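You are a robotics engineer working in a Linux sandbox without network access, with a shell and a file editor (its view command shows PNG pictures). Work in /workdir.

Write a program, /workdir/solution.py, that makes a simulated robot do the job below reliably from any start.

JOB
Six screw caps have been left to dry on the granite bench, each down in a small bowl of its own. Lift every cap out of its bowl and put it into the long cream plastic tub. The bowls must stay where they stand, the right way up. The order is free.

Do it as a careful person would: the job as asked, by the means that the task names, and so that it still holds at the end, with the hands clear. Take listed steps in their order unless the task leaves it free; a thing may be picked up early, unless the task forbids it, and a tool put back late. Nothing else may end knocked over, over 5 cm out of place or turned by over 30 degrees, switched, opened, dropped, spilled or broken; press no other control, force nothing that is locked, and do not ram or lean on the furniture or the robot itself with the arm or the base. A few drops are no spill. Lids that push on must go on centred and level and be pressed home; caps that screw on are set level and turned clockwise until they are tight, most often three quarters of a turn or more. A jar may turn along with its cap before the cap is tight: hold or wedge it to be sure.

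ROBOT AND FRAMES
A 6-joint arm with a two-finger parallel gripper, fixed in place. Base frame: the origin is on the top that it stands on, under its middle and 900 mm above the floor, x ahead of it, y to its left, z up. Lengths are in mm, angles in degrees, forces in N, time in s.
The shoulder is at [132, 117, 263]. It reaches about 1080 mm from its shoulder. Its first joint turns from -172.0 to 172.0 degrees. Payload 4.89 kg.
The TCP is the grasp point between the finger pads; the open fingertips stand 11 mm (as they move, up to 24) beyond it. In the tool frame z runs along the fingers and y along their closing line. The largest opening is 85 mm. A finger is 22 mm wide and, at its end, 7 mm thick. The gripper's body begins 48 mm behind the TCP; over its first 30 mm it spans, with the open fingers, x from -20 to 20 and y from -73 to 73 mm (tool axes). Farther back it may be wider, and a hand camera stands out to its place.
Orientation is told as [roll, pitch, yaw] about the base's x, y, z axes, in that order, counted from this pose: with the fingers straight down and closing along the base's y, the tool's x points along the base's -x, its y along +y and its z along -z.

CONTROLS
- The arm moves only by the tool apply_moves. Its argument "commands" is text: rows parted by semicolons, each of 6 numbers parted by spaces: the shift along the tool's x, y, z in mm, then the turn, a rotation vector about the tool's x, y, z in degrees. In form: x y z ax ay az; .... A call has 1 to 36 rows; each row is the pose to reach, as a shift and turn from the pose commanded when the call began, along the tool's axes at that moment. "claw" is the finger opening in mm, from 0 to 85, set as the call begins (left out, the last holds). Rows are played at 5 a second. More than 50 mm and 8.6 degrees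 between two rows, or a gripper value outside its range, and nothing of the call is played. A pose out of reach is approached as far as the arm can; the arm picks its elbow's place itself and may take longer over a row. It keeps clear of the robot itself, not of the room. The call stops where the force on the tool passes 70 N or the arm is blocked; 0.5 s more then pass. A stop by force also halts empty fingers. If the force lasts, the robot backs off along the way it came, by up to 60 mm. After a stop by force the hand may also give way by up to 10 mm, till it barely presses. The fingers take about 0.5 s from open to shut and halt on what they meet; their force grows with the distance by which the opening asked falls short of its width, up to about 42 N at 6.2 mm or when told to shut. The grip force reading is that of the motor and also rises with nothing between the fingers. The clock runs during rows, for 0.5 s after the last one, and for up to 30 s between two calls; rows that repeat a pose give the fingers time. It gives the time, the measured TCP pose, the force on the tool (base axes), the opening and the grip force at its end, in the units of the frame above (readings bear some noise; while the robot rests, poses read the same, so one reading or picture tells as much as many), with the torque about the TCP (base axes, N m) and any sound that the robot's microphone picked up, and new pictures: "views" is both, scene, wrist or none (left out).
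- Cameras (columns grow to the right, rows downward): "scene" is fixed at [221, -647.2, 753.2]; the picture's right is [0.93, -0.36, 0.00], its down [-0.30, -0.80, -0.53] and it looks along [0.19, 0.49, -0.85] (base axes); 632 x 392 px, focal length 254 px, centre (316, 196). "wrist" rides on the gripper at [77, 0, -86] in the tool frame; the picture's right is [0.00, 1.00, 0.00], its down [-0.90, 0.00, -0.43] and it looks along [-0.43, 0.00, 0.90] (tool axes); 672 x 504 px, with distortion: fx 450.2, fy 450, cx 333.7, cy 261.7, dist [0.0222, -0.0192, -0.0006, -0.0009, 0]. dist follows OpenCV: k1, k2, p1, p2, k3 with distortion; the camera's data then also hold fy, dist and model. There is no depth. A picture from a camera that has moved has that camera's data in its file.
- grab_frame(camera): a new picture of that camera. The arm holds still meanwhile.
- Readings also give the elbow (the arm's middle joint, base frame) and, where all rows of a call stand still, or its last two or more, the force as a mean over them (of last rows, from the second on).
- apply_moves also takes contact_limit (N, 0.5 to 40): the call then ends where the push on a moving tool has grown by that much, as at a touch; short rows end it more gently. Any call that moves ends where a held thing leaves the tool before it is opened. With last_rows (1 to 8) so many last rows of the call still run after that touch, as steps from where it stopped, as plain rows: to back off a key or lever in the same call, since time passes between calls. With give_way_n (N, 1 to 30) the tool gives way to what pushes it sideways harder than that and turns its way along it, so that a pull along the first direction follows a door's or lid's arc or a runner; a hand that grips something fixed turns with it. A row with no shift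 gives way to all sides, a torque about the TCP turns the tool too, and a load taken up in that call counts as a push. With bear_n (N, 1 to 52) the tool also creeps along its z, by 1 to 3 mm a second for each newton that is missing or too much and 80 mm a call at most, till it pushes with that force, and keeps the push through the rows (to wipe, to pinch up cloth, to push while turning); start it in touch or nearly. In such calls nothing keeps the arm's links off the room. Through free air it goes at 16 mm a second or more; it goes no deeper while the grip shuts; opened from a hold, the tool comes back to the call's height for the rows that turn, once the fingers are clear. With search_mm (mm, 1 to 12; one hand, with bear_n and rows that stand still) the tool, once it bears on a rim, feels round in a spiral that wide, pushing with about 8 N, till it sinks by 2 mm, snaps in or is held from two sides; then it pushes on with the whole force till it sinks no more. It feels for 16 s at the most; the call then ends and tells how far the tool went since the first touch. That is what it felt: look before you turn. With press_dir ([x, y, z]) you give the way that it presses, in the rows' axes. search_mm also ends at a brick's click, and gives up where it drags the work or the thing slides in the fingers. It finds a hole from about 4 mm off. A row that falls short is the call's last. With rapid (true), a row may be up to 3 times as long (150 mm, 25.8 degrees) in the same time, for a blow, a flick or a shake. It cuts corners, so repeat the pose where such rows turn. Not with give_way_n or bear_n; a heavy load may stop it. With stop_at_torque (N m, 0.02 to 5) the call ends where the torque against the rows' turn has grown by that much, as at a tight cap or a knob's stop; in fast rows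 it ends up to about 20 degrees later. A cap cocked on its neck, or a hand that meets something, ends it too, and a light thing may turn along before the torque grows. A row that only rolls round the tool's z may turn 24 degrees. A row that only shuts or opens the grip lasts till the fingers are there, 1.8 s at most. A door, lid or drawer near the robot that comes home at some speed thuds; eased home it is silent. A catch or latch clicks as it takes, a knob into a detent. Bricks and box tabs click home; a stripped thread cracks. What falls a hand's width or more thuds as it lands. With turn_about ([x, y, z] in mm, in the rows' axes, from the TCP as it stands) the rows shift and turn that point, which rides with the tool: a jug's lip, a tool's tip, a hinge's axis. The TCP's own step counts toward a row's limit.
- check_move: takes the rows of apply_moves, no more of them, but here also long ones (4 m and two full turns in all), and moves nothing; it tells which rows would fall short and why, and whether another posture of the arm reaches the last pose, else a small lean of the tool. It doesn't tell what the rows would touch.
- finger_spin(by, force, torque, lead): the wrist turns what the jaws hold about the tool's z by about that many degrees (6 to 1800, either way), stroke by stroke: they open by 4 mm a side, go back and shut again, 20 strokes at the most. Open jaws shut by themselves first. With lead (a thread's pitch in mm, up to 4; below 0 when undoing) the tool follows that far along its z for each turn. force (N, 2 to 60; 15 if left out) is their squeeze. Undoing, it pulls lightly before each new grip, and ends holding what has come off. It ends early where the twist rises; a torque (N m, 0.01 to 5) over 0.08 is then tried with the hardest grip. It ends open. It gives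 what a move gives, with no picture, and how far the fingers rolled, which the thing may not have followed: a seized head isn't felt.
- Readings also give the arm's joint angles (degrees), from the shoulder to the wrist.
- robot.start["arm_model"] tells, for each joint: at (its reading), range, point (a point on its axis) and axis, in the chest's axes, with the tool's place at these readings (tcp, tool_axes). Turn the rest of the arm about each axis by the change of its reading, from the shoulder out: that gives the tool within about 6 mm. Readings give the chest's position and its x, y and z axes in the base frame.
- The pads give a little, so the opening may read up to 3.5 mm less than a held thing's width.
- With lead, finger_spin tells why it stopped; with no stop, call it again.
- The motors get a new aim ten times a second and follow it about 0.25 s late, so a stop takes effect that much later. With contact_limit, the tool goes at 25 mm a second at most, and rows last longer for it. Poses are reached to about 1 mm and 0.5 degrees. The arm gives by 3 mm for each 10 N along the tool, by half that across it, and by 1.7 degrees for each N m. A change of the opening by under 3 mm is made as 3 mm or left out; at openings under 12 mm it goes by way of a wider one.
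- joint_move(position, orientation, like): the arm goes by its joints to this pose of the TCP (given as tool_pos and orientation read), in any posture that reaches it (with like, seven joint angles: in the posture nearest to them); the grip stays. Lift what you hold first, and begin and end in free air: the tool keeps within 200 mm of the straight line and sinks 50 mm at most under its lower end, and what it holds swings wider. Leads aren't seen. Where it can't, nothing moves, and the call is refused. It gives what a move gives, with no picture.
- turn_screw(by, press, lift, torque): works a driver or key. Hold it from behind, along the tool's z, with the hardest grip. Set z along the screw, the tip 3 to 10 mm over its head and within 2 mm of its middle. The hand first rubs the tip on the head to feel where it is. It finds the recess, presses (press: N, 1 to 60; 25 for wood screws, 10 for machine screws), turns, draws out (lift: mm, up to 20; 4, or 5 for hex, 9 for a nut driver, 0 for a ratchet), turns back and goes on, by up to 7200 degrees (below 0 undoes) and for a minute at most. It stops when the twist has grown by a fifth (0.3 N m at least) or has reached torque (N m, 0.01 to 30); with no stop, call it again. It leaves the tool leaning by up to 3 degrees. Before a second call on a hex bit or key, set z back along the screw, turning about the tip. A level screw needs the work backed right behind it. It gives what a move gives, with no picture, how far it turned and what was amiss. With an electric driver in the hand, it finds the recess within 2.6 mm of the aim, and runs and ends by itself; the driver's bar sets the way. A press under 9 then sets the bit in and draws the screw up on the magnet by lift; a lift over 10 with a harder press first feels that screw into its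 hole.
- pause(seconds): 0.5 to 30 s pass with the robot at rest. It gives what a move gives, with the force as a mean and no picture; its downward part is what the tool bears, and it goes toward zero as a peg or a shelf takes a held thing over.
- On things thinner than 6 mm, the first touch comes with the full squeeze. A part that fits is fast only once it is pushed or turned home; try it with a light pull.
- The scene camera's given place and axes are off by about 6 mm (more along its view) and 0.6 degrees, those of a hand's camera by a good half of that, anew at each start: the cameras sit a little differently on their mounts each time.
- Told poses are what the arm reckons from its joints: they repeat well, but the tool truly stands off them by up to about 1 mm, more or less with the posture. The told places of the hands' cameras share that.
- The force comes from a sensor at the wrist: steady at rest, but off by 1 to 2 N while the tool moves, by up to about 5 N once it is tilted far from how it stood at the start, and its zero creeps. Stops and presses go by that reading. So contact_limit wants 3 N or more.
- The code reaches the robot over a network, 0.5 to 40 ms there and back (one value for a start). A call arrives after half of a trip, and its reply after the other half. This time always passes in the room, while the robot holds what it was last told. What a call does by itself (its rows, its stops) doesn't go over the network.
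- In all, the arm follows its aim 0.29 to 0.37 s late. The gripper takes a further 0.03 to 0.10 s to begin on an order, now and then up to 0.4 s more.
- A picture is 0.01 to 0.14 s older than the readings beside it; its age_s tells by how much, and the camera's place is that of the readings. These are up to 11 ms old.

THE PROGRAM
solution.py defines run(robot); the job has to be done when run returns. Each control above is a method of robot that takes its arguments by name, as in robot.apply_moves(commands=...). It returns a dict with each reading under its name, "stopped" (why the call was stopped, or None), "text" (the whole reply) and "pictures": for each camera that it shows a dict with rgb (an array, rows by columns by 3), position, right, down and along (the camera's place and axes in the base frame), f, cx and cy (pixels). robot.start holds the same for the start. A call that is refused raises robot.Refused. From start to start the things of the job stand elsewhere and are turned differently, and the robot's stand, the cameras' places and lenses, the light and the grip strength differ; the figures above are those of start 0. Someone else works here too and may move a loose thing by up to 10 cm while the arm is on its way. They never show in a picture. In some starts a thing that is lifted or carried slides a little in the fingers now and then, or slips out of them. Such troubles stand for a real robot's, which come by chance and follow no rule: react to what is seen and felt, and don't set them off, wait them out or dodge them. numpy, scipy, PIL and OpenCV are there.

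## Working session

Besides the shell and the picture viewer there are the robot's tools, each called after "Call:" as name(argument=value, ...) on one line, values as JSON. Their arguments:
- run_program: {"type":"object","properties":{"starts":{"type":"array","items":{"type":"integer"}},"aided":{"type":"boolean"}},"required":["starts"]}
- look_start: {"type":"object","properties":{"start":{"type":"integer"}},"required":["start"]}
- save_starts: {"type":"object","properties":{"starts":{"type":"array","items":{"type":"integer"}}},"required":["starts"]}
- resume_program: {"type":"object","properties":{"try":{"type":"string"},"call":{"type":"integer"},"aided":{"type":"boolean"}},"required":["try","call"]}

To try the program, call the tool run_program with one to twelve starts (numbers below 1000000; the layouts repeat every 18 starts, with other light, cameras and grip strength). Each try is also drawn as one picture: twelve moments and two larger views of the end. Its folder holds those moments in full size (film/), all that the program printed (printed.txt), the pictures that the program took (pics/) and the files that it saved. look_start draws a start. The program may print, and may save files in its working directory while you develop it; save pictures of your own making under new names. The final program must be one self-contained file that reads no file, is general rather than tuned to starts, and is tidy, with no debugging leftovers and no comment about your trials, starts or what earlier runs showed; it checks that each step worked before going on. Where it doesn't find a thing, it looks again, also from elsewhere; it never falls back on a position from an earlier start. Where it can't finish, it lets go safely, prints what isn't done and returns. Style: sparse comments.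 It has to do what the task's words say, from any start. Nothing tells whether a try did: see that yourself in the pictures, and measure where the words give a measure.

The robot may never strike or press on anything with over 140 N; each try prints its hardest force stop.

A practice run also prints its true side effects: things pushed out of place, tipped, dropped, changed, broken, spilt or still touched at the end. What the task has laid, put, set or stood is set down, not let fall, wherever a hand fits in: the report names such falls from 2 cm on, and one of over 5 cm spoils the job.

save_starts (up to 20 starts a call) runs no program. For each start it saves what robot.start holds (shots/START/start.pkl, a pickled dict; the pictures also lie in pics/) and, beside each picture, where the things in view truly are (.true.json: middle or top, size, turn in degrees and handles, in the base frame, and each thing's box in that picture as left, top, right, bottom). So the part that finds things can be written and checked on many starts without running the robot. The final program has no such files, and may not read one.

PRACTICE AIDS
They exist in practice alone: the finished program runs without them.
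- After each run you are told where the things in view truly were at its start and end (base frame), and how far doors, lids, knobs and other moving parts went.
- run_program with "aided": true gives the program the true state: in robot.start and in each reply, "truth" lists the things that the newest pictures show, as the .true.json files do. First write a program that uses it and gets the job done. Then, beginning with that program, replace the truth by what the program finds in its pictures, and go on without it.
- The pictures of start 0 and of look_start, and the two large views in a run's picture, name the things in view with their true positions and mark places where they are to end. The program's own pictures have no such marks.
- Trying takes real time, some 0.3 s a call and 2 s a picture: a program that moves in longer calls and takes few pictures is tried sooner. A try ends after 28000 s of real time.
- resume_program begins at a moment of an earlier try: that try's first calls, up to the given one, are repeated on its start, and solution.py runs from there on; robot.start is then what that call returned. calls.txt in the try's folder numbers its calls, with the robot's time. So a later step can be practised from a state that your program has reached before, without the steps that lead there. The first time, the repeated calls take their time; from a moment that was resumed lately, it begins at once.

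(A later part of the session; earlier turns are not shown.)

```bash
cd /workdir; python3 -c "
import pickle,json
names={}
for i in range(18):
    d=pickle.load(open(f'shots/{i}/start.pkl','rb'))
    p=d['pictures']['scene']; w=d['pictures']['wrist']
    print(i,d['tool_pos'],d['orientation'],d['joint angles'],p['position'],p['f'],p.get('dist'),w['f'],w['rgb'].shape,(w['position']-d['tool_pos']).round(0))
    t=json.load(open(f'shots/{i}/pics/000_scene.true.json'))
    s=''
    for th in t['things']:
        if 'size' not in th: names.setdefault(th['name'],th); continue
        names.setdefault(th['name']+str(th['size']),th)
        if th['name']!='bowl': s+=' %s%s'%(th['name'][:4],[int(x) for x in th['centre']])+(str(th['yaw']) if 'tub' in th['name'] else '')
    print('    ',s)
for k,v in names.items(): print(v)
"
```

```text
0 [557.9, -149.5, 355.1] [0.0, -0.1, 0.0] [-31.7, 2.8, 0.0, 100.6, 103.4, 89.9, -31.7] [ 221.  -647.2  753.2] 253.7 None 450.2 (504, 672, 3) [-78.   0.  85.]
      stra[265, -202, 15] food[680, -704, 30]100.0 pean[364, -301, 15] swee[170, -297, 15] hone[269, -396, 15] soy [368, -495, 15] fabr[463, -400, 15]
1 [394.3, -292.6, 281.4] [0.0, -0.1, 0.0] [-58.8, -4.4, 0.0, 119.0, 114.7, 90.0, -58.8] [222.  497.1 753.6] 305.1 None 450.2 (504, 672, 3) [-77.   0.  86.]
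      stra[380, 45, 15] food[847, -80, 30]3.0 pean[520, 45, 15] swee[380, -90, 15] hone[520, -90, 15] soy [660, -90, 15] fabr[660, 45, 15] oili[360, -310, 33] glas[270, -270, 55] oil [350, -390, 18] boil[653, -226, 25] boil[667, -268, 24]
2 [536.2, 230.0, 353.6] [0.1, 0.0, 0.0] [11.1, 4.1, 0.0, 99.4, 103.5, 90.0, 11.1] [ 222.4 -645.3  755.5] 319.3 None 450.2 (504, 672, 3) [-77.  -1.  86.]
      stra[380, 45, 15] food[1007, -26, 30]-67.0 pean[520, 45, 15] swee[380, -90, 15] hone[520, -90, 15] soy [660, -90, 15] fabr[660, 45, 15]
3 [628.7, -95.5, 370.5] [0.0, 0.0, 0.0] [-22.9, 10.1, 0.0, 90.0, 100.2, 90.0, -22.9] [ 223.7 -499.3  593.7] 212.9 None 450.2 (504, 672, 3) [-76.   1.  85.]
      stra[301, -237, 15] food[747, -735, 30]159.0 pean[400, -336, 15] swee[205, -332, 15] hone[304, -431, 15] soy [403, -530, 15] fabr[499, -435, 15]
4 [233.5, -399.0, 277.5] [0.1, 0.0, 0.0] [-84.4, -5.5, 0.0, 120.6, 115.0, 90.0, -84.4] [ 398.1 -649.5  592.7] 210.2 None 450.2 (504, 672, 3) [-77.  -1.  86.]
      stra[265, -202, 15] food[525, -602, 30]58.0 pean[364, -301, 15] swee[170, -297, 15] hone[269, -396, 15] soy [368, -495, 15] fabr[463, -400, 15] boil[266, -586, 25] sauc[255, -608, 11]
5 [504.4, -369.9, 293.1] [0.0, 0.0, 0.0] [-53.2, 13.2, 0.0, 98.0, 111.2, 90.0, -53.2] [  54.  -649.9  594. ] 268.5 None 450.2 (504, 672, 3) [-77.   1.  86.]
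      stra[265, -201, 15] food[590, -663, 30]75.0 pean[364, -300, 15] swee[170, -297, 15] hone[269, -396, 15] soy [368, -495, 15] fabr[463, -399, 15] boil[267, -586, 25] sauc[255, -608, 11]
6 [274.9, -377.6, 352.3] [0.0, 0.0, 0.0] [-78.3, -9.3, 0.0, 112.3, 102.9, 90.0, -78.3] [  53.3 -501.   593.5] 294.0 None 450.2 (504, 672, 3) [-76.  -0.  86.]
      stra[265, -202, 15] food[712, -665, 30]-147.0 pean[364, -301, 15] swee[170, -297, 15] hone[269, -396, 15] soy [368, -495, 15] fabr[463, -400, 15] boil[266, -586, 25] sauc[255, -608, 11]
7 [371.3, -386.7, 368.7] [0.0, 0.0, 0.0] [-66.8, -0.8, 0.0, 102.2, 101.4, 90.0, -66.8] [ 222.7 -499.2  593.1] 299.9 None 450.2 (504, 672, 3) [-76.   1.  84.]
      stra[265, -201, 15] food[563, -615, 30]17.0 pean[364, -300, 15] swee[170, -297, 15] hone[269, -396, 15] soy [368, -495, 15] fabr[463, -399, 15] boil[267, -586, 25] sauc[255, -608, 11]
8 [123.0, -525.6, 323.8] [0.0, 0.0, 0.0] [-97.9, 5.3, 0.0, 102.6, 107.9, 90.0, -97.9] [ 400.  -650.3  752.3] 248.9 None 450.2 (504, 672, 3) [-78.   0.  85.]
      stra[301, -237, 15] food[581, -662, 30]82.0 pean[400, -336, 15] swee[205, -332, 15] hone[304, -431, 15] soy [403, -530, 15] fabr[499, -435, 15] oili[36, -474, 33] glas[0, -382, 55] oil [-28, -523, 18] boil[302, -621, 25] boil[282, -661, 24]
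9 [584.8, -102.3, 283.2] [0.0, 0.0, 0.0] [-25.5, 8.0, 0.0, 105.9, 113.9, 90.0, -25.6] [ 402.4 -649.2  752.9] 252.4 None 450.2 (504, 672, 3) [-76.  -0.  85.]
      stra[265, -202, 15] food[547, -587, 30]137.0 pean[364, -301, 15] swee[170, -297, 15] hone[269, -396, 15] soy [368, -495, 15] fabr[463, -400, 15]
10 [498.9, -148.0, 345.5] [0.0, 0.0, 0.1] [-35.5, -4.8, 0.0, 109.4, 104.6, 90.0, -35.5] [ 222.8 -497.6  593.7] 237.5 None 450.2 (504, 672, 3) [-77.   0.  85.]
      stra[301, -237, 15] food[677, -723, 30]128.0 pean[400, -336, 15] swee[205, -332, 15] hone[304, -431, 15] soy [403, -530, 15] fabr[499, -435, 15]
11 [420.2, -238.8, 367.3] [0.0, 0.0, 0.0] [-51.6, -10.1, 0.0, 110.6, 100.6, 90.0, -51.6] [  54.3 -648.3  594.7] 283.2 None 450.2 (504, 672, 3) [-76.  -1.  86.]
      stra[301, -237, 15] food[643, -636, 30]87.0 pean[400, -336, 15] swee[205, -332, 15] hone[304, -431, 15] soy [403, -530, 15] fabr[499, -435, 15]
12 [345.3, -327.5, 319.3] [0.0, 0.0, 0.0] [-66.9, -8.1, 0.0, 116.3, 108.3, 90.0, -66.9] [  54.5 -650.   594.5] 240.4 None 450.2 (504, 672, 3) [-77.   0.  86.]
      stra[301, -237, 15] food[610, -725, 30]-52.0 pean[400, -336, 15] swee[205, -332, 15] hone[304, -431, 15] soy [403, -530, 15] fabr[499, -435, 15] boil[302, -621, 25] sauc[290, -643, 11]
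13 [545.4, -152.0, 283.6] [0.0, 0.0, 0.1] [-32.7, 4.5, 0.0, 109.8, 114.3, 90.0, -32.8] [ 221.3 -646.5  593.7] 236.9 None 450.2 (504, 672, 3) [-77.  -1.  85.]
      stra[301, -237, 15] food[589, -722, 30]139.0 pean[400, -336, 15] swee[205, -332, 15] hone[304, -431, 15] soy [403, -530, 15] fabr[499, -435, 15]
14 [50.4, -583.1, 371.4] [0.0, 0.0, 0.0] [-104.3, 11.0, 0.0, 88.8, 99.9, 90.0, -104.2] [ 399.3 -648.5  752.6] 248.4 None 450.2 (504, 672, 3) [-77.   1.  85.]
      stra[301, -237, 15] food[597, -717, 30]48.0 pean[400, -336, 15] swee[205, -332, 15] hone[304, -431, 15] soy [403, -530, 15] fabr[499, -435, 15] oili[36, -474, 33] oil [-28, -523, 18] glas[0, -382, 55]
15 [29.6, -532.7, 338.4] [0.1, -0.1, -0.1] [-107.9, 5.3, 0.0, 100.3, 105.5, 89.9, -107.8] [ 400.2 -499.1  752.4] 221.2 None 450.2 (504, 672, 3) [-78.   1.  85.]
      stra[301, -237, 15] food[655, -756, 30]-82.0 pean[400, -336, 15] swee[205, -332, 15] hone[304, -431, 15] soy [403, -530, 15] fabr[499, -435, 15] oili[36, -474, 33] oil [-28, -523, 18] glas[0, -382, 55] stra[-180, -594, 20]
16 [30.1, -559.5, 276.8] [0.0, 0.0, 0.0] [-106.9, 11.7, 0.0, 102.4, 114.2, 90.0, -106.9] [ 399.1 -500.2  752.4] 236.6 None 450.2 (504, 672, 3) [-77.  -0.  86.]
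      stra[301, -237, 15] food[615, -614, 30]140.0 pean[400, -336, 15] swee[205, -332, 15] hone[304, -431, 15] soy [403, -530, 15] fabr[499, -435, 15] oili[35, -474, 33] oil [-28, -523, 18] glas[0, -382, 55] stra[-180, -594, 20]
17 [104.6, -627.2, 275.5] [0.0, 0.0, 0.0] [-98.2, 20.6, 0.0, 90.9, 111.4, 90.0, -98.2] [ 399.4 -500.1  752.4] 250.1 None 450.2 (504, 672, 3) [-77.   1.  85.]
      stra[265, -202, 15] food[581, -658, 30]-74.0 pean[364, -301, 15] swee[170, -297, 15] hone[269, -396, 15] soy [368, -495, 15] fabr[463, -400, 15] boil[247, -626, 24] boil[266, -586, 25] sauc[255, -608, 11] papa[64, -827, 19] oili[0, -438, 33] oil [-64, -488, 18]
{'name': 'strawberry jam jar lid', 'centre': [265.0, -202.0, 15.0], 'size': [58.0, 57.0, 15.0], 'yaw': -45.0, 'tilt': 0, 'foot_top_z': [7.0, 22.0], 'box': [271, 194, 289, 211]}
{'name': 'food tub', 'centre': [680.0, -704.0, 30.0], 'size': [200.0, 120.0, 60.0], 'yaw': 100.0, 'tilt': 0, 'foot_top_z': [0.0, 60.0], 'box': [444, 260, 542, 354]}
{'name': 'peanut butter jar lid', 'centre': [364.0, -301.0, 15.0], 'size': [58.0, 57.0, 15.0], 'yaw': -45.0, 'tilt': 0, 'foot_top_z': [7.0, 22.0], 'box': [310, 209, 328, 226]}
{'name': 'sweetener bottle cap', 'centre': [170.0, -297.0, 15.0], 'size': [36.0, 36.0, 16.0], 'yaw': -45.0, 'tilt': 0, 'foot_top_z': [7.0, 23.0], 'box': [253, 231, 266, 243]}
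{'name': 'honey bottle cap', 'centre': [269.0, -396.0, 15.0], 'size': [36.0, 36.0, 16.0], 'yaw': -45.0, 'tilt': 0, 'foot_top_z': [7.0, 23.0], 'box': [294, 248, 306, 261]}
{'name': 'soy sauce bottle cap', 'centre': [368.0, -495.0, 15.0], 'size': [36.0, 36.0, 16.0], 'yaw': -45.0, 'tilt': 0, 'foot_top_z': [7.0, 23.0], 'box': [338, 267, 351, 281]}
{'name': 'fabric softener bottle cap', 'centre': [463.0, -400.0, 15.0], 'size': [36.0, 36.0, 16.0], 'yaw': -45.0, 'tilt': 0, 'foot_top_z': [7.0, 23.0], 'box': [354, 228, 366, 240]}
{'name': 'bowl', 'centre': [364.0, -301.0, 26.0], 'size': [120.0, 117.0, 52.0], 'yaw': -45.0, 'tilt': 0, 'foot_top_z': [0.0, 52.0], 'box': [299, 196, 338, 231]}
{'name': 'potato ricer ram', 'centre': [480.0, -450.0, 241.0], 'moves': 'slides', 'axis': [0.0, 0.0, -1.0], 'now': -0.0, 'shut_open': [0.0, 83.0], 'box': [410, 17, 438, 75]}
{'name': 'oiling dauber', 'centre': [360.0, -310.0, 33.0], 'size': [48.0, 48.0, 65.0], 'yaw': 0.0, 'tilt': 0, 'foot_top_z': [0.0, 65.0], 'handles': [[360.0, -310.0, 55.0]], 'box': [414, 139, 430, 159]}
{'name': 'glass', 'centre': [270.0, -270.0, 55.0], 'size': [72.0, 70.0, 110.0], 'yaw': 0.0, 'tilt': 0, 'foot_top_z': [0.0, 110.0], 'box': [432, 142, 466, 180]}
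{'name': 'bowl', 'centre': [470.0, -240.0, 27.0], 'size': [124.0, 121.0, 54.0], 'yaw': 0.0, 'tilt': 0, 'foot_top_z': [0.0, 54.0], 'box': [366, 130, 404, 161]}
{'name': 'oil dish', 'centre': [350.0, -390.0, 18.0], 'size': [100.0, 98.0, 36.0], 'yaw': 0.0, 'tilt': 0, 'foot_top_z': [0.0, 36.0], 'box': [421, 125, 451, 150]}
{'name': 'bowl', 'centre': [380.0, -90.0, 24.0], 'size': [110.0, 107.0, 48.0], 'yaw': 0.0, 'tilt': 0, 'foot_top_z': [0.0, 48.0], 'box': [370, 171, 407, 203]}
{'name': 'boiled potato', 'centre': [653.0, -226.0, 25.0], 'size': [55.0, 48.0, 42.0], 'yaw': 3.0, 'tilt': 17, 'foot_top_z': [-6.0, 56.0], 'box': [329, 123, 344, 136]}
{'name': 'boiled potato', 'centre': [667.0, -268.0, 24.0], 'size': [55.0, 48.0, 41.0], 'yaw': -2.0, 'tilt': 29, 'foot_top_z': [-11.0, 59.0], 'box': [332, 116, 346, 127]}
{'name': 'saucer', 'centre': [255.0, -608.0, 11.0], 'size': [180.0, 180.0, 22.0], 'yaw': -45.0, 'tilt': 0, 'foot_top_z': [0.0, 22.0], 'box': [282, 188, 347, 251]}
{'name': 'potato ricer lever', 'centre': [-36.0, -666.0, 395.0], 'handles': [[-42.0, -672.0, 450.0]], 'moves': 'turns', 'axis': [-0.71, 0.71, 0.0], 'pivot': [-24.0, -654.0, 285.0], 'now': -0.0, 'shut_open': [0.0, 95.0], 'box': [522, 125, 632, 176]}
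{'name': 'citrus press ram', 'centre': [-219.0, -389.0, 271.0], 'moves': 'slides', 'axis': [0.0, 0.0, -1.0], 'now': -0.0, 'shut_open': [0.0, 72.0], 'box': [81, 3, 152, 77]}
{'name': 'citrus press lever', 'centre': [-277.0, -397.0, 425.0], 'handles': [[-283.0, -403.0, 480.0]], 'moves': 'turns', 'axis': [-0.71, 0.71, 0.0], 'pivot': [-265.0, -385.0, 315.0], 'now': -0.0, 'shut_open': [0.0, 95.0], 'box': [61, 0, 95, 27]}
{'name': 'mill crank', 'centre': [153.0, -930.0, 254.0], 'handles': [[135.0, -912.0, 275.0]], 'moves': 'turns', 'axis': [-0.71, 0.71, 0.0], 'pivot': [191.0, -969.0, 165.0], 'now': -0.0, 'shut_open': [0.0, 360.0], 'box': [96, 322, 161, 388]}
{'name': 'strawberry', 'centre': [-180.0, -594.0, 20.0], 'size': [34.0, 30.0, 28.0], 'yaw': 162.0, 'tilt': 21, 'foot_top_z': [-1.0, 40.0], 'box': [135, 296, 149, 307]}
{'name': 'bowl', 'centre': [-191.0, -615.0, 37.0], 'size': [170.0, 166.0, 73.0], 'yaw': -45.0, 'tilt': 0, 'foot_top_z': [0.0, 73.0], 'box': [96, 284, 160, 348]}
{'name': 'papaya piece', 'centre': [64.0, -827.0, 19.0], 'size': [40.0, 30.0, 28.0], 'yaw': -45.0, 'tilt': 0, 'foot_top_z': [5.0, 33.0], 'box': [226, 84, 243, 100]}
```

```bash
cd /workdir; cat > solution.py <<'EOF'
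import pickle
import numpy as np
from scipy.spatial.transform import Rotation as Rot

R0 = np.diag([-1., 1., -1.])
def rot(o): return Rot.from_euler('xyz', o, degrees=True).as_matrix() @ R0

def run(robot):
    st = [robot.start]; log = []
    def go(p, yaw, step=40, pitch=0, **kw):
        s = st[0]; p0 = np.array(s['tool_pos']); Ra = rot(s['orientation'])
        Rb = Rot.from_euler('zy', [0, 0]).as_matrix() @ rot([0, pitch, yaw])
        d = Ra.T @ (np.array(p, float) - p0); rv = Rot.from_matrix(Ra.T @ Rb).as_rotvec(degrees=True)
        n = int(max(1, np.ceil(np.linalg.norm(d) / step), np.ceil(np.linalg.norm(rv) / 8)))
        rows = ['%.2f %.2f %.2f %.3f %.3f %.3f' % (*(d * k / n), *(rv * k / n)) for k in list(range(1, n + 1)) + [n]]
        r = robot.apply_moves(commands=';'.join(rows), **kw); st[0] = r
        print(p, yaw, '->', r['text'].replace('\n', ' | '))
        log.append(r)
        return r
    T = robot.start['truth']
    print(T)
    things = T['things'] if isinstance(T, dict) else T
    caps = [t for t in things if t['name'].endswith((' cap', ' lid'))]
    tub = [t for t in things if 'tub' in t['name']][0]
    c = np.mean([t['centre'] for t in caps], 0)
    go([c[0], c[1], 300], 0, views='both')
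    go([c[0], c[1], 300], -45, views='wrist')
    go([c[0], c[1], 200], -45, views='wrist')
    for t in caps[:3]:
        x, y, _ = t['centre']
        go([x, y, 120], -45, views='wrist')
    go([x, y, 120], 45, views='wrist')
    go([x, y, 120], -45, views='wrist', claw=66)
    go([x, y, 120], -45, views='wrist', claw=44)
    go([x, y, 120], -45, views='both', claw=0)
    go([x, y, 200], -45, claw=85)
    x, y, _ = tub['centre']
    go([x, y, 200], -45, views='both')
    go([x, y, 120], tub['yaw'] - 180, views='both')
    go([x, y, 120], tub['yaw'] - 90, views='both')
    pickle.dump(log, open('log.pkl', 'wb'))
EOF
```

```text
(no output)
```

Call:
run_program(starts=[0], aided=true)

```text
start 0: the program ran to its end; ended at 30 s after 14 calls; force stops 0; side effects: none; picture: runs/002_start0/film.png
truly, at the start (base frame, mm): strawberry jam jar lid middle [265.0, -202.0, 15.0], turned -45.0 degrees; food tub middle [680.0, -704.0, 30.0], turned 100.0 degrees; peanut butter jar lid middle [364.0, -301.0, 15.0], turned -45.0 degrees; sweetener bottle cap middle [170.0, -297.0, 15.0], turned -45.0 degrees; honey bottle cap middle [269.0, -396.0, 15.0], turned -45.0 degrees; soy sauce bottle cap middle [368.0, -495.0, 15.0], turned -45.0 degrees; fabric softener bottle cap middle [463.0, -400.0, 15.0], turned -45.0 degrees; bowl middle [364.0, -301.0, 26.0], turned -45.0 degrees; bowl middle [463.0, -400.0, 26.0], turned -45.0 degrees; bowl middle [265.0, -202.0, 26.0], turned -45.0 degrees
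truly, at the end (base frame, mm): strawberry jam jar lid middle [265.0, -202.0, 15.0], turned -45.0 degrees; food tub middle [680.0, -704.0, 30.0], turned 100.0 degrees; peanut butter jar lid middle [364.0, -301.0, 15.0], turned -45.0 degrees; sweetener bottle cap middle [170.0, -297.0, 15.0], turned -45.0 degrees; honey bottle cap middle [269.0, -396.0, 15.0], turned -45.0 degrees; soy sauce bottle cap middle [368.0, -495.0, 15.0], turned -45.0 degrees; fabric softener bottle cap middle [463.0, -400.0, 15.0], turned -45.0 degrees; chickpea cup middle [460.0, -827.0, 40.0], turned -45.0 degrees; meal bowl middle [552.0, -905.0, 28.0], turned -45.0 degrees; coffee bean cup middle [396.0, -735.0, 40.0], turned -45.0 degrees; kitchen scale tare button middle [672.0, -975.0, 19.0], slid to -0.0 (shut 0.0, open 2.0); bowl middle [463.0, -400.0, 26.0], turned -45.0 degrees; bowl middle [368.0, -495.0, 26.0], turned -45.0 degrees; kitchen scale middle [651.0, -1075.0, 9.0], turned 135.0 degrees; boiled potato middle [266.0, -586.0, 25.0], turned -42.0 degrees; boiled potato middle [247.0, -626.0, 24.0], turned -47.0 degrees
truly, parts that move: kitchen scale tare button slides from 0 (shut) to 2 (open) mm: -0 at the start, -0 to -0 on the way, -0 at the end
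89.9, -49.7] | elbow: [70.0, 32.0, 687.0] | joints allow a turn about the tool's z of: [220.0, -120.0] | chest position: [-0.0, 0.1, 262.9] | chest axes: [[1.0, 0.0, 0.0], [0.0, 1.0, 0.0], [0.0, 0.0, 1.0]]
[170.0, -297.0, 200] -45 -> time_s: 23.0 | tool_pos: [170.0, -297.1, 199.9] | orientation: [-0.2, 0.2, -44.9] | force: [-0.1, -0.3, 0.1] | wrist_torque: [0.04, -0.02, 0.0] | gripper_width: 85.3 | grip_force: 0.1 | joint angles: [-94.4, -18.3, 0.0, 143.3, 125.0, 90.3, -49.6] | elbow: [77.0, 132.8, 666.1] | joints allow a turn about the tool's z of: [220.0, -120.0] | chest position: [-0.0, 0.1, 262.9] | chest axes: [[1.0, 0.0, 0.0], [0.0, 1.0, 0.0], [0.0, 0.0, 1.0]]
[680.0, -704.0, 200] -45 -> time_s: 27.3 | tool_pos: [657.6, -683.7, 200.1] | orientation: [0.1, -0.4, -44.9] | force: [0.2, -0.1, 0.3] | wrist_torque: [0.01, 0.01, 0.01] | gripper_width: 85.3 | grip_force: 0.0 | joint angles: [-57.4, 75.0, 0.0, 4.9, 80.3, 89.8, -12.5] | elbow: [286.9, -342.0, 373.0] | out of reach, approached as far as the arm can: row 17 (row 17: joint 3 at its end (1 is at the shoulder); short by 30.0 mm and 0.0 degrees) | joints allow a turn about the tool's z of: [180.0, -160.0] | chest position: [-0.0, 0.1, 262.9] | chest axes: [[1.0, 0.0, 0.0], [0.0, 1.0, 0.0], [0.0, 0.0, 1.0]]
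[680.0, -704.0, 120] -80.0 -> time_s: 28.5 | tool_pos: [661.0, -686.8, 184.5] | orientation: [0.1, -0.6, -51.9] | force: [0.3, -0.1, 0.6] | wrist_torque: [0.03, 0.05, 0.01] | gripper_width: 85.3 | grip_force: 0.2 | joint angles: [-57.3, 78.0, 0.0, 1.1, 79.7, 89.8, -5.4] | elbow: [290.1, -346.0, 350.9] | out of reach, approached as far as the arm can: row 2 (row 2: joint 3 at its end (1 is at the shoulder); short by 17.0 mm and 7.0 degrees) | joints allow a turn about the tool's z of: [180.0, -170.0] | chest position: [-0.0, 0.1, 262.9] | chest axes: [[1.0, 0.0, 0.0], [0.0, 1.0, 0.0], [0.0, 0.0, 1.0]]
[680.0, -704.0, 120] 10.0 -> time_s: 29.8 | tool_pos: [664.0, -689.7, 168.5] | orientation: [-0.4, -0.7, -36.4] | force: [0.3, 0.3, 0.9] | wrist_torque: [-0.06, 0.03, 0.01] | gripper_width: 85.3 | grip_force: 0.1 | joint angles: [-57.2, 78.7, 0.0, 2.0, 81.5, 90.1, -20.8] | elbow: [292.0, -346.0, 345.9] | out of reach, approached as far as the arm can: row 3 (row 3: joint 3 at its end (1 is at the shoulder); short by 9.0 mm and 8.0 degrees) | joints allow a turn about the tool's z of: [190.0, -150.0] | chest position: [-0.0, 0.1, 262.9] | chest axes: [[1.0, 0.0, 0.0], [0.0, 1.0, 0.0], [0.0, 0.0, 1.0]]
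```

View /workdir/runs/002_start0/film.png

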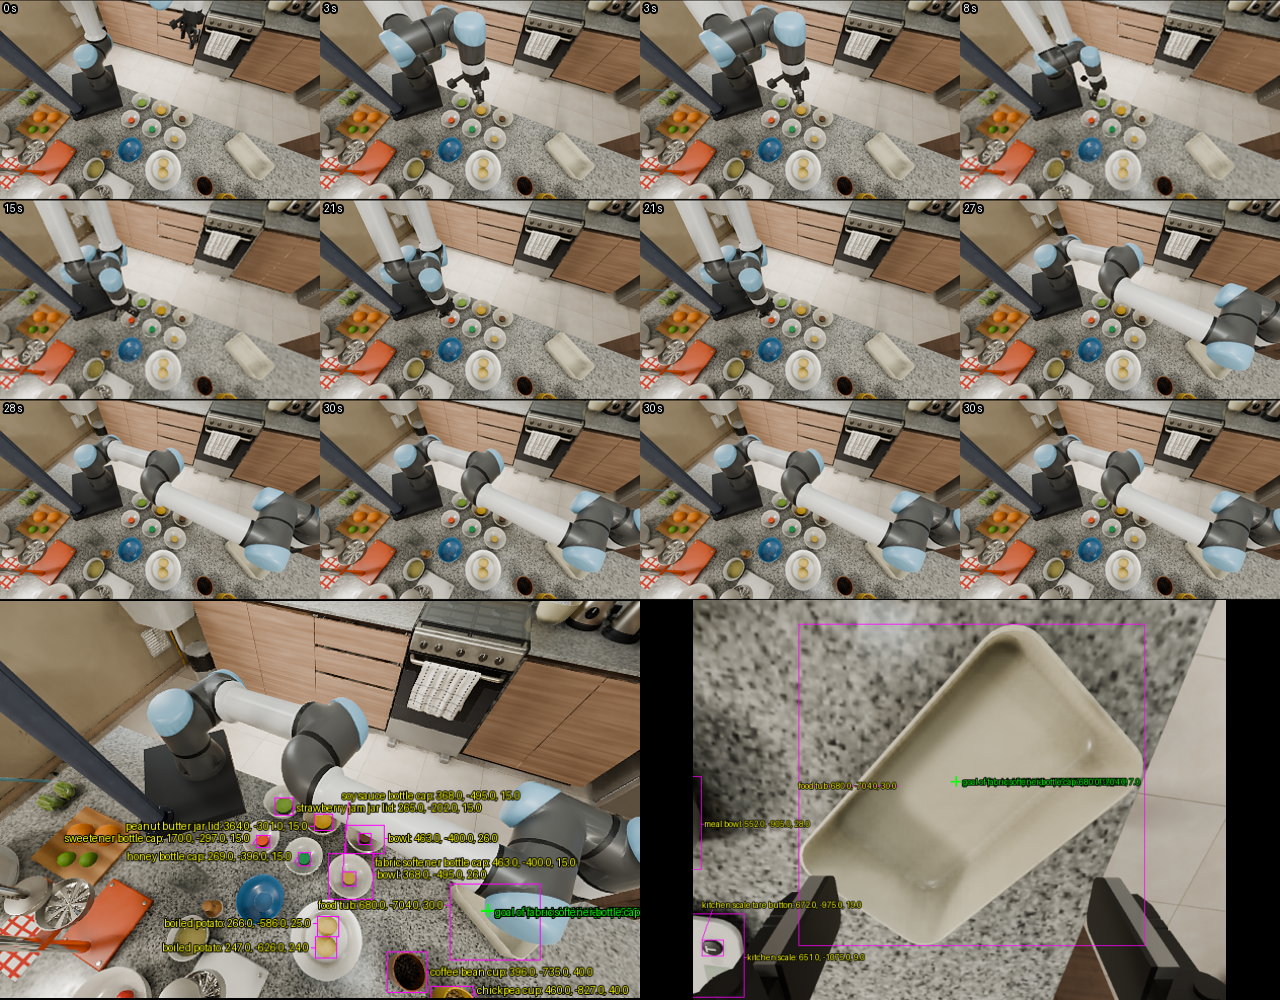

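```bash
cd /workdir; ls runs/002_start0 runs/002_start0/*/; cut -c1-330 runs/002_start0/printed.txt | tail -15; python3 -c "
import cv2,glob,numpy as np
f=sorted(glob.glob('runs/002_start0/pics/*wrist.png'));print(f)
ims=[cv2.imread(x) for x in f][-13:]
cv2.imwrite('v/a.png',np.vstack([np.hstack(ims[k:k+3]) for k in (0,3)]))
cv2.imwrite('v/b.png',np.vstack([np.hstack(ims[k:k+3]) for k in (6,9)]))
"
```

```text
runs/002_start0:
calls.txt
film
film.png
log.pkl
pics
printed.txt
solution.py

runs/002_start0/film/:
00_0s.png
01_3s.png
02_3s.png
03_8s.png
04_15s.png
05_21s.png
06_21s.png
07_27s.png
08_28s.png
09_30s.png
10_30s.png
11_30s.png

runs/002_start0/pics/:
000_scene.json
000_scene.png
000_wrist.json
000_wrist.png
001_scene.json
001_scene.png
001_wrist.json
001_wrist.png
002_wrist.json
002_wrist.png
003_wrist.json
003_wrist.png
004_wrist.json
004_wrist.png
006_wrist.json
006_wrist.png
007_wrist.json
007_wrist.png
008_wrist.json
008_wrist.png
010_wrist.json
010_wrist.png
011_wrist.json
011_wrist.png
012_scene.json
012_scene.png
012_wrist.json
012_wrist.png
014_scene.json
014_scene.png
014_wrist.json
014_wrist.png
015_scene.json
015_scene.png
015_wrist.json
015_wrist.png
016_scene.json
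016_scene.png
016_wrist.json
016_wrist.png
[{'name': 'strawberry jam jar lid', 'centre': [265.0, -202.0, 15.0], 'size': [58.0, 57.0, 15.0], 'yaw': -45.0, 'tilt': 0, 'foot_top_z': [7.0, 22.0]}, {'name': 'food tub', 'centre': [680.0, -704.0, 30.0], 'size': [200.0, 120.0, 60.0], 'yaw': 100.0, 'tilt': 0, 'foot_top_z': [0.0, 60.0]}, {'name': 'peanut butter jar lid', 'centre':
[np.float64(316.5), np.float64(-348.5), 300] 0 -> time_s: 2.5 | tool_pos: [316.9, -348.7, 300.2] | orientation: [0.0, -0.1, 0.0] | force: [0.7, -0.1, 0.2] | wrist_torque: [0.01, 0.11, 0.01] | gripper_width: 85.3 | grip_force: 0.0 | joint angles: [-71.7, -7.3, 0.0, 118.6, 111.3, 89.9, -71.7] | elbow: [50.3, 53.0, 685.0] | joints 
[np.float64(316.5), np.float64(-348.5), 300] -45 -> time_s: 4.7 | tool_pos: [316.0, -348.2, 299.9] | orientation: [0.0, -0.1, -45.0] | force: [1.0, -0.4, 0.3] | wrist_torque: [0.06, 0.13, 0.0] | gripper_width: 85.3 | grip_force: 0.0 | joint angles: [-71.8, -7.4, 0.0, 118.7, 111.4, 90.0, -26.7] | elbow: [50.0, 53.9, 685.1] | join
[np.float64(316.5), np.float64(-348.5), 200] -45 -> time_s: 6.2 | tool_pos: [316.5, -348.5, 200.1] | orientation: [0.0, -0.1, -45.0] | force: [0.3, -0.3, 0.6] | wrist_torque: [0.06, 0.03, 0.02] | gripper_width: 85.3 | grip_force: 0.1 | joint angles: [-71.7, 0.8, 0.0, 128.1, 128.9, 90.0, -26.7] | elbow: [67.9, -2.8, 688.1] | join
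[265.0, -202.0, 120] -45 -> time_s: 8.2 | tool_pos: [264.0, -201.7, 120.6] | orientation: [-0.2, 0.3, -44.9] | force: [0.1, -0.7, 0.1] | wrist_torque: [0.11, 0.0, 0.01] | gripper_width: 85.3 | grip_force: 0.2 | joint angles: [-72.2, -9.9, 0.0, 154.3, 144.1, 90.3, -27.3] | elbow: [44.2, 72.1, 682.0] | joints allow a turn about th
[364.0, -301.0, 120] -45 -> time_s: 9.9 | tool_pos: [364.4, -300.9, 119.9] | orientation: [-0.1, 0.1, -45.0] | force: [-0.3, -0.2, 0.1] | wrist_torque: [0.03, -0.05, 0.01] | gripper_width: 85.3 | grip_force: 0.1 | joint angles: [-62.9, 10.7, 0.0, 133.7, 144.3, 90.1, -17.9] | elbow: [101.9, -67.1, 681.0] | joints allow a turn abo
[170.0, -297.0, 120] -45 -> time_s: 11.8 | tool_pos: [170.0, -297.1, 119.5] | orientation: [0.1, -0.1, -44.9] | force: [0.5, -0.5, 0.4] | wrist_torque: [0.1, 0.07, 0.01] | gripper_width: 85.3 | grip_force: 0.1 | joint angles: [-94.8, -4.3, 0.0, 150.4, 146.0, 89.8, -49.9] | elbow: [70.0, 31.9, 687.2] | joints allow a turn about t
[170.0, -297.0, 120] 45 -> time_s: 15.2 | tool_pos: [170.1, -297.1, 119.1] | orientation: [0.2, 0.0, 44.9] | force: [0.3, -0.7, 0.2] | wrist_torque: [0.11, 0.03, 0.01] | gripper_width: 85.3 | grip_force: 0.0 | joint angles: [-94.6, -4.2, 0.0, 150.3, 146.0, 90.1, -139.5] | elbow: [69.1, 30.0, 686.8] | joints allow a turn about th
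[170.0, -297.0, 120] -45 -> time_s: 18.5 | tool_pos: [170.1, -297.1, 121.0] | orientation: [0.1, -0.1, -45.1] | force: [0.5, -0.3, 0.4] | wrist_torque: [0.04, 0.07, 0.01] | gripper_width: 65.9 | grip_force: 0.0 | joint angles: [-94.8, -4.6, 0.0, 150.3, 145.6, 89.9, -49.7] | elbow: [69.8, 34.1, 687.0] | joints allow a turn about 
[170.0, -297.0, 120] -45 -> time_s: 19.6 | tool_pos: [169.4, -296.6, 120.0] | orientation: [0.1, -0.1, -45.1] | force: [0.4, -0.5, 0.7] | wrist_torque: [0.06, 0.04, 0.0] | gripper_width: 43.9 | grip_force: 0.1 | joint angles: [-95.0, -4.5, 0.0, 150.5, 145.9, 89.9, -49.9] | elbow: [69.9, 33.0, 687.0] | joints allow a turn about t
[170.0, -297.0, 120] -45 -> time_s: 21.5 | tool_pos: [170.3, -296.9, 119.8] | orientation: [0.1, -0.1, -45.1] | force: [0.5, 0.1, 0.5] | wrist_torque: [-0.02, 0.06, 0.02] | gripper_width: 0.0 | grip_force: 26.1 | joint angles: [-94.8, -4.4, 0.0, 150.4, 145.9, 89.9, -49.7] | elbow: [70.0, 32.0, 687.0] | joints allow a turn about 
[170.0, -297.0, 200] -45 -> time_s: 23.0 | tool_pos: [170.0, -297.1, 199.9] | orientation: [-0.2, 0.2, -44.9] | force: [-0.1, -0.3, 0.1] | wrist_torque: [0.04, -0.02, 0.0] | gripper_width: 85.3 | grip_force: 0.1 | joint angles: [-94.4, -18.3, 0.0, 143.3, 125.0, 90.3, -49.6] | elbow: [77.0, 132.8, 666.1] | joints allow a turn abo
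[680.0, -704.0, 200] -45 -> time_s: 27.3 | tool_pos: [657.6, -683.7, 200.1] | orientation: [0.1, -0.4, -44.9] | force: [0.2, -0.1, 0.3] | wrist_torque: [0.01, 0.01, 0.01] | gripper_width: 85.3 | grip_force: 0.0 | joint angles: [-57.4, 75.0, 0.0, 4.9, 80.3, 89.8, -12.5] | elbow: [286.9, -342.0, 373.0] | out of reach, approached a
[680.0, -704.0, 120] -80.0 -> time_s: 28.5 | tool_pos: [661.0, -686.8, 184.5] | orientation: [0.1, -0.6, -51.9] | force: [0.3, -0.1, 0.6] | wrist_torque: [0.03, 0.05, 0.01] | gripper_width: 85.3 | grip_force: 0.2 | joint angles: [-57.3, 78.0, 0.0, 1.1, 79.7, 89.8, -5.4] | elbow: [290.1, -346.0, 350.9] | out of reach, approached 
[680.0, -704.0, 120] 10.0 -> time_s: 29.8 | tool_pos: [664.0, -689.7, 168.5] | orientation: [-0.4, -0.7, -36.4] | force: [0.3, 0.3, 0.9] | wrist_torque: [-0.06, 0.03, 0.01] | gripper_width: 85.3 | grip_force: 0.1 | joint angles: [-57.2, 78.7, 0.0, 2.0, 81.5, 90.1, -20.8] | elbow: [292.0, -346.0, 345.9] | out of reach, approached
['runs/002_start0/pics/000_wrist.png', 'runs/002_start0/pics/001_wrist.png', 'runs/002_start0/pics/002_wrist.png', 'runs/002_start0/pics/003_wrist.png', 'runs/002_start0/pics/004_wrist.png', 'runs/002_start0/pics/006_wrist.png', 'runs/002_start0/pics/007_wrist.png', 'runs/002_start0/pics/008_wrist.png', 'runs/002_start0/pics/010_wrist.png', 'runs/002_start0/pics/011_wrist.png', 'runs/002_start0/pics/012_wrist.png', 'runs/002_start0/pics/014_wrist.png', 'runs/002_start0/pics/015_wrist.png', 'runs/002_start0/pics/016_wrist.png']
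```

View /workdir/v/a.png

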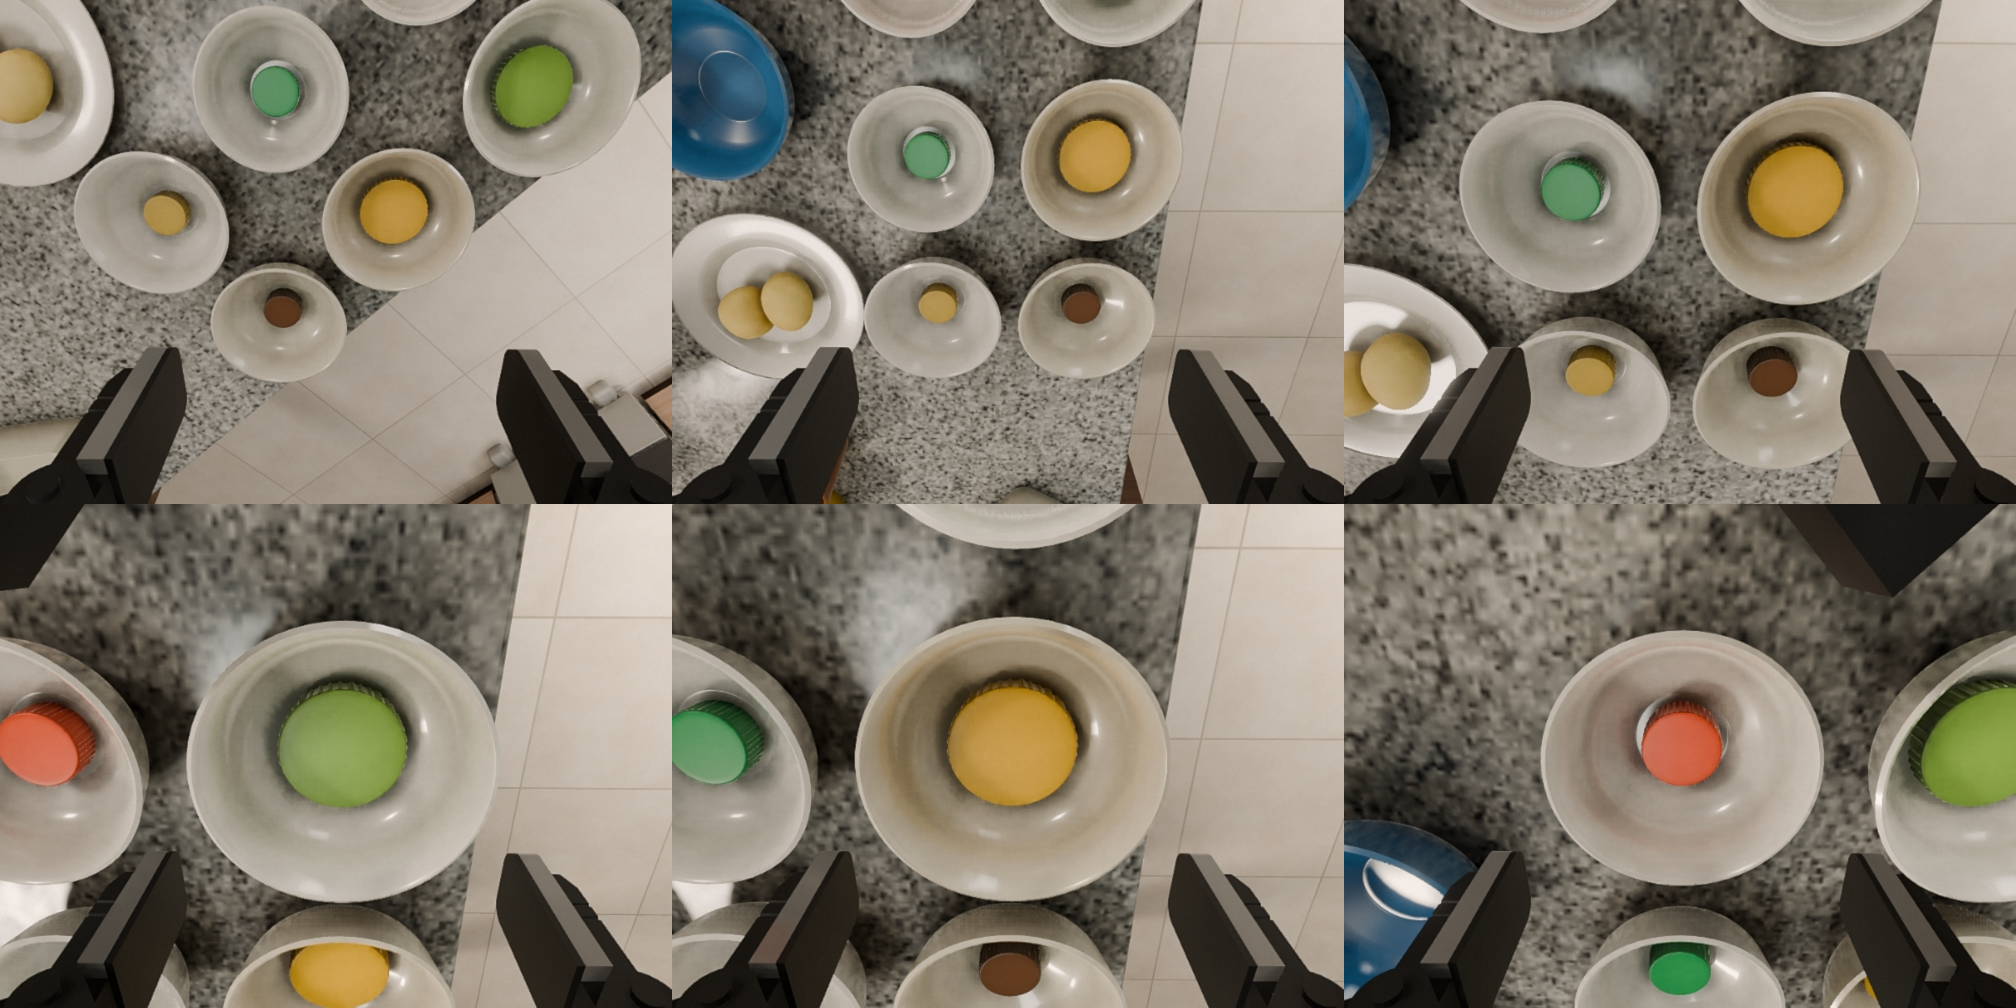

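View /workdir/v/b.png

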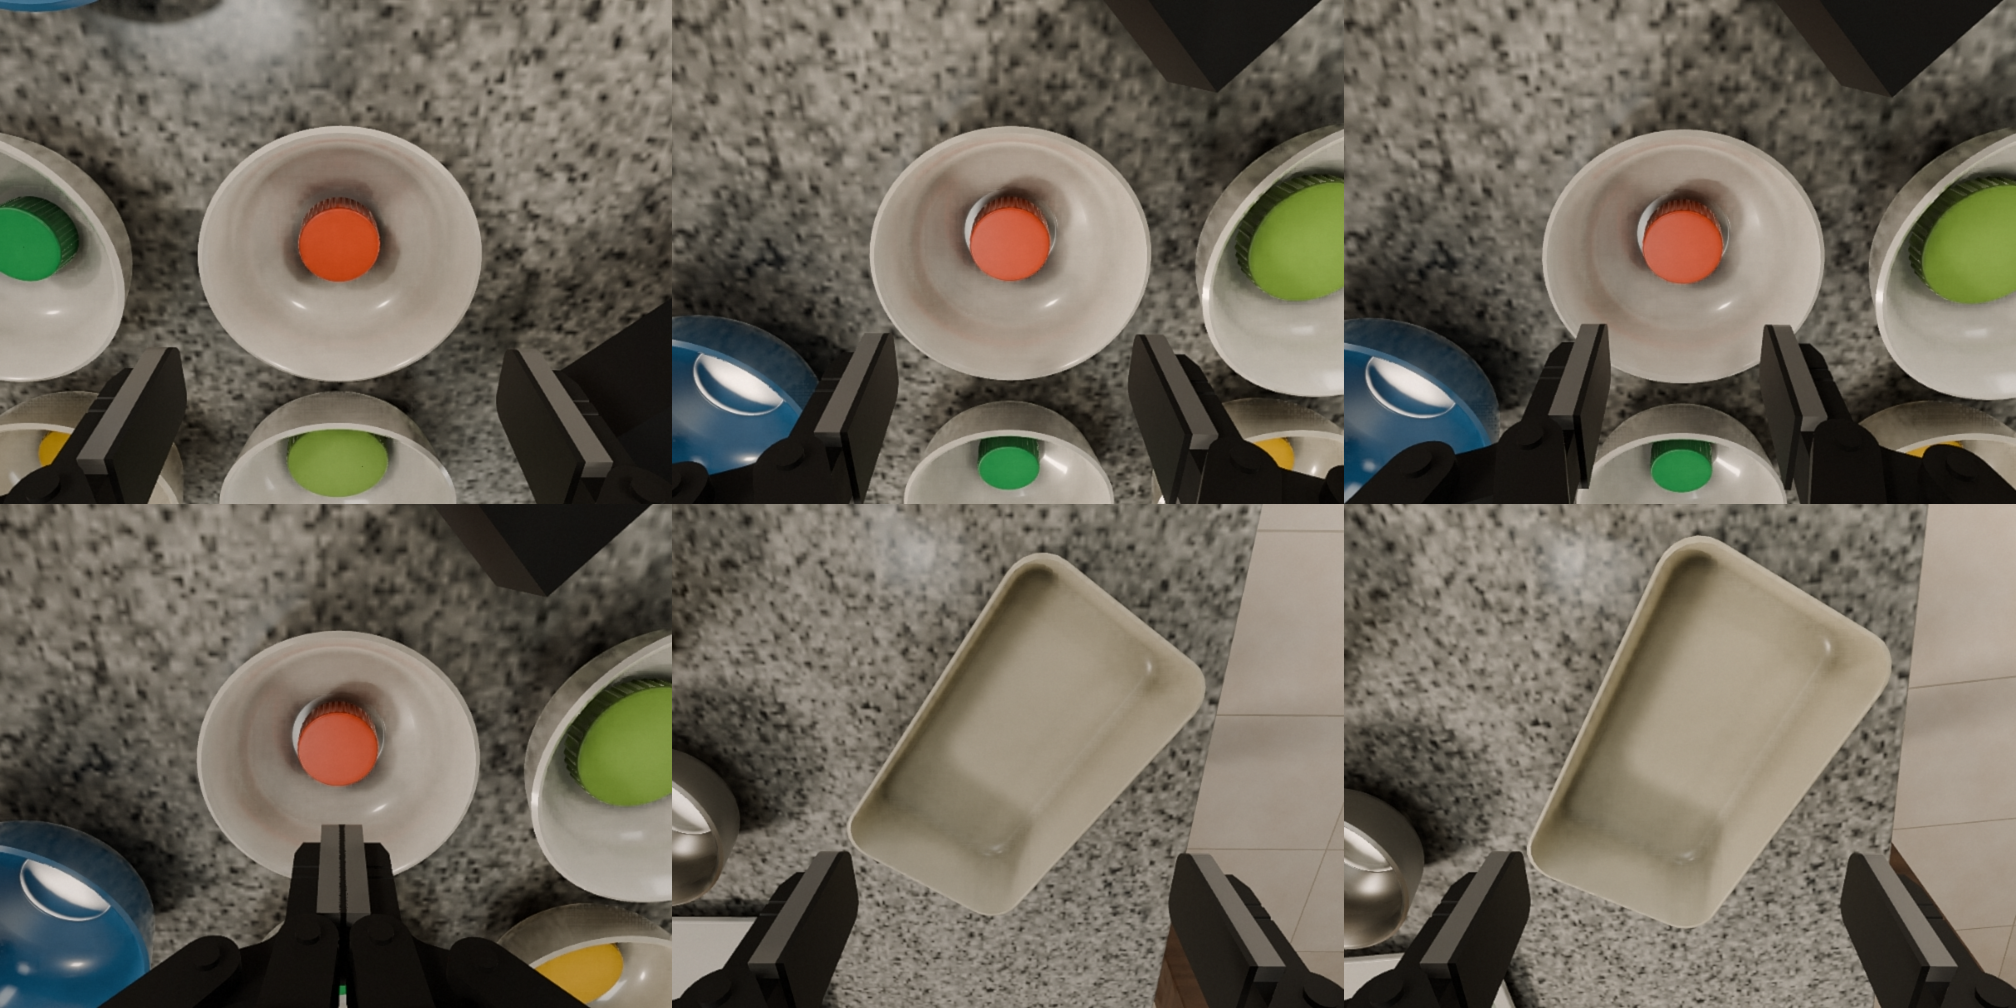

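```bash
cd /workdir; cat > lib_dev.py <<'EOF'
import pickle
import numpy as np
from scipy.spatial.transform import Rotation as Rot

R0 = np.diag([-1., 1., -1.])
def rot(o): return Rot.from_euler('xyz', o, degrees=True).as_matrix() @ R0
class A:
    def __init__(s, robot): s.r = robot; s.s = robot.start; s.log = []
    def go(self, p, yaw, step=40, pitch=0, **kw):
        s = self.s; p0 = np.array(s['tool_pos']); Ra = rot(s['orientation'])
        Rb = rot([0, pitch, yaw])
        d = Ra.T @ (np.array(p, float) - p0); rv = Rot.from_matrix(Ra.T @ Rb).as_rotvec(degrees=True)
        n = int(max(1, np.ceil(np.linalg.norm(d) / step), np.ceil(np.linalg.norm(rv) / 8)))
        rows = ['%.2f %.2f %.2f %.3f %.3f %.3f' % (*(d * k / n), *(rv * k / n)) for k in list(range(1, n + 1)) + [n]]
        r = self.r.apply_moves(commands=';'.join(rows[:36]), **kw); self.s = r
        self.log.append(r)
        return r
def brief(r): return '%s %s F%s w%s g%s %s' % (r['tool_pos'], r['orientation'], r['force'], r['gripper_width'], r['grip_force'], r['stopped'])
EOF
cat lib_dev.py > solution.py; cat >> solution.py <<'EOF'
def run(robot):
    a = A(robot); go = a.go
    things = robot.start['truth']
    caps = [t for t in things if t['name'].endswith((' cap', ' lid'))]
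    tub = [t for t in things if 'tub' in t['name']][0]
    def probe(x, y, yaw, w, z0):
        go([x, y, z0], yaw, claw=w); go([x, y, z0], yaw)
        z = z0
        while z > 5:
            z -= 27
            r = go([x, y, z], yaw, step=0.8, contact_limit=4)
            if r['stopped']: break
        print(w, brief(r))
        go([x, y, z0], yaw)
    x, y, _ = tub['centre']
    go([x, y, 280], 0)
    go([x, y, 130], 3)
    print('tub across')
    for w in (85, 78, 72, 66, 61, 56, 44):
        probe(x, y, 3, w, 70 if w > 60 else 50)
    go([x, y, 130], 3)
    for c in (caps[0], caps[2]):
        x, y, _ = c['centre']
        print(c)
        go([x, y, 130], 0, views='wrist')
        for w in ((80, 74, 70, 66, 63) if c['size'][0] > 40 else (60, 52, 46, 42)):
            probe(x, y, 0, w, 70)
        go([x, y, 130], 0, views='wrist')
EOF
```

```text
(no output)
```

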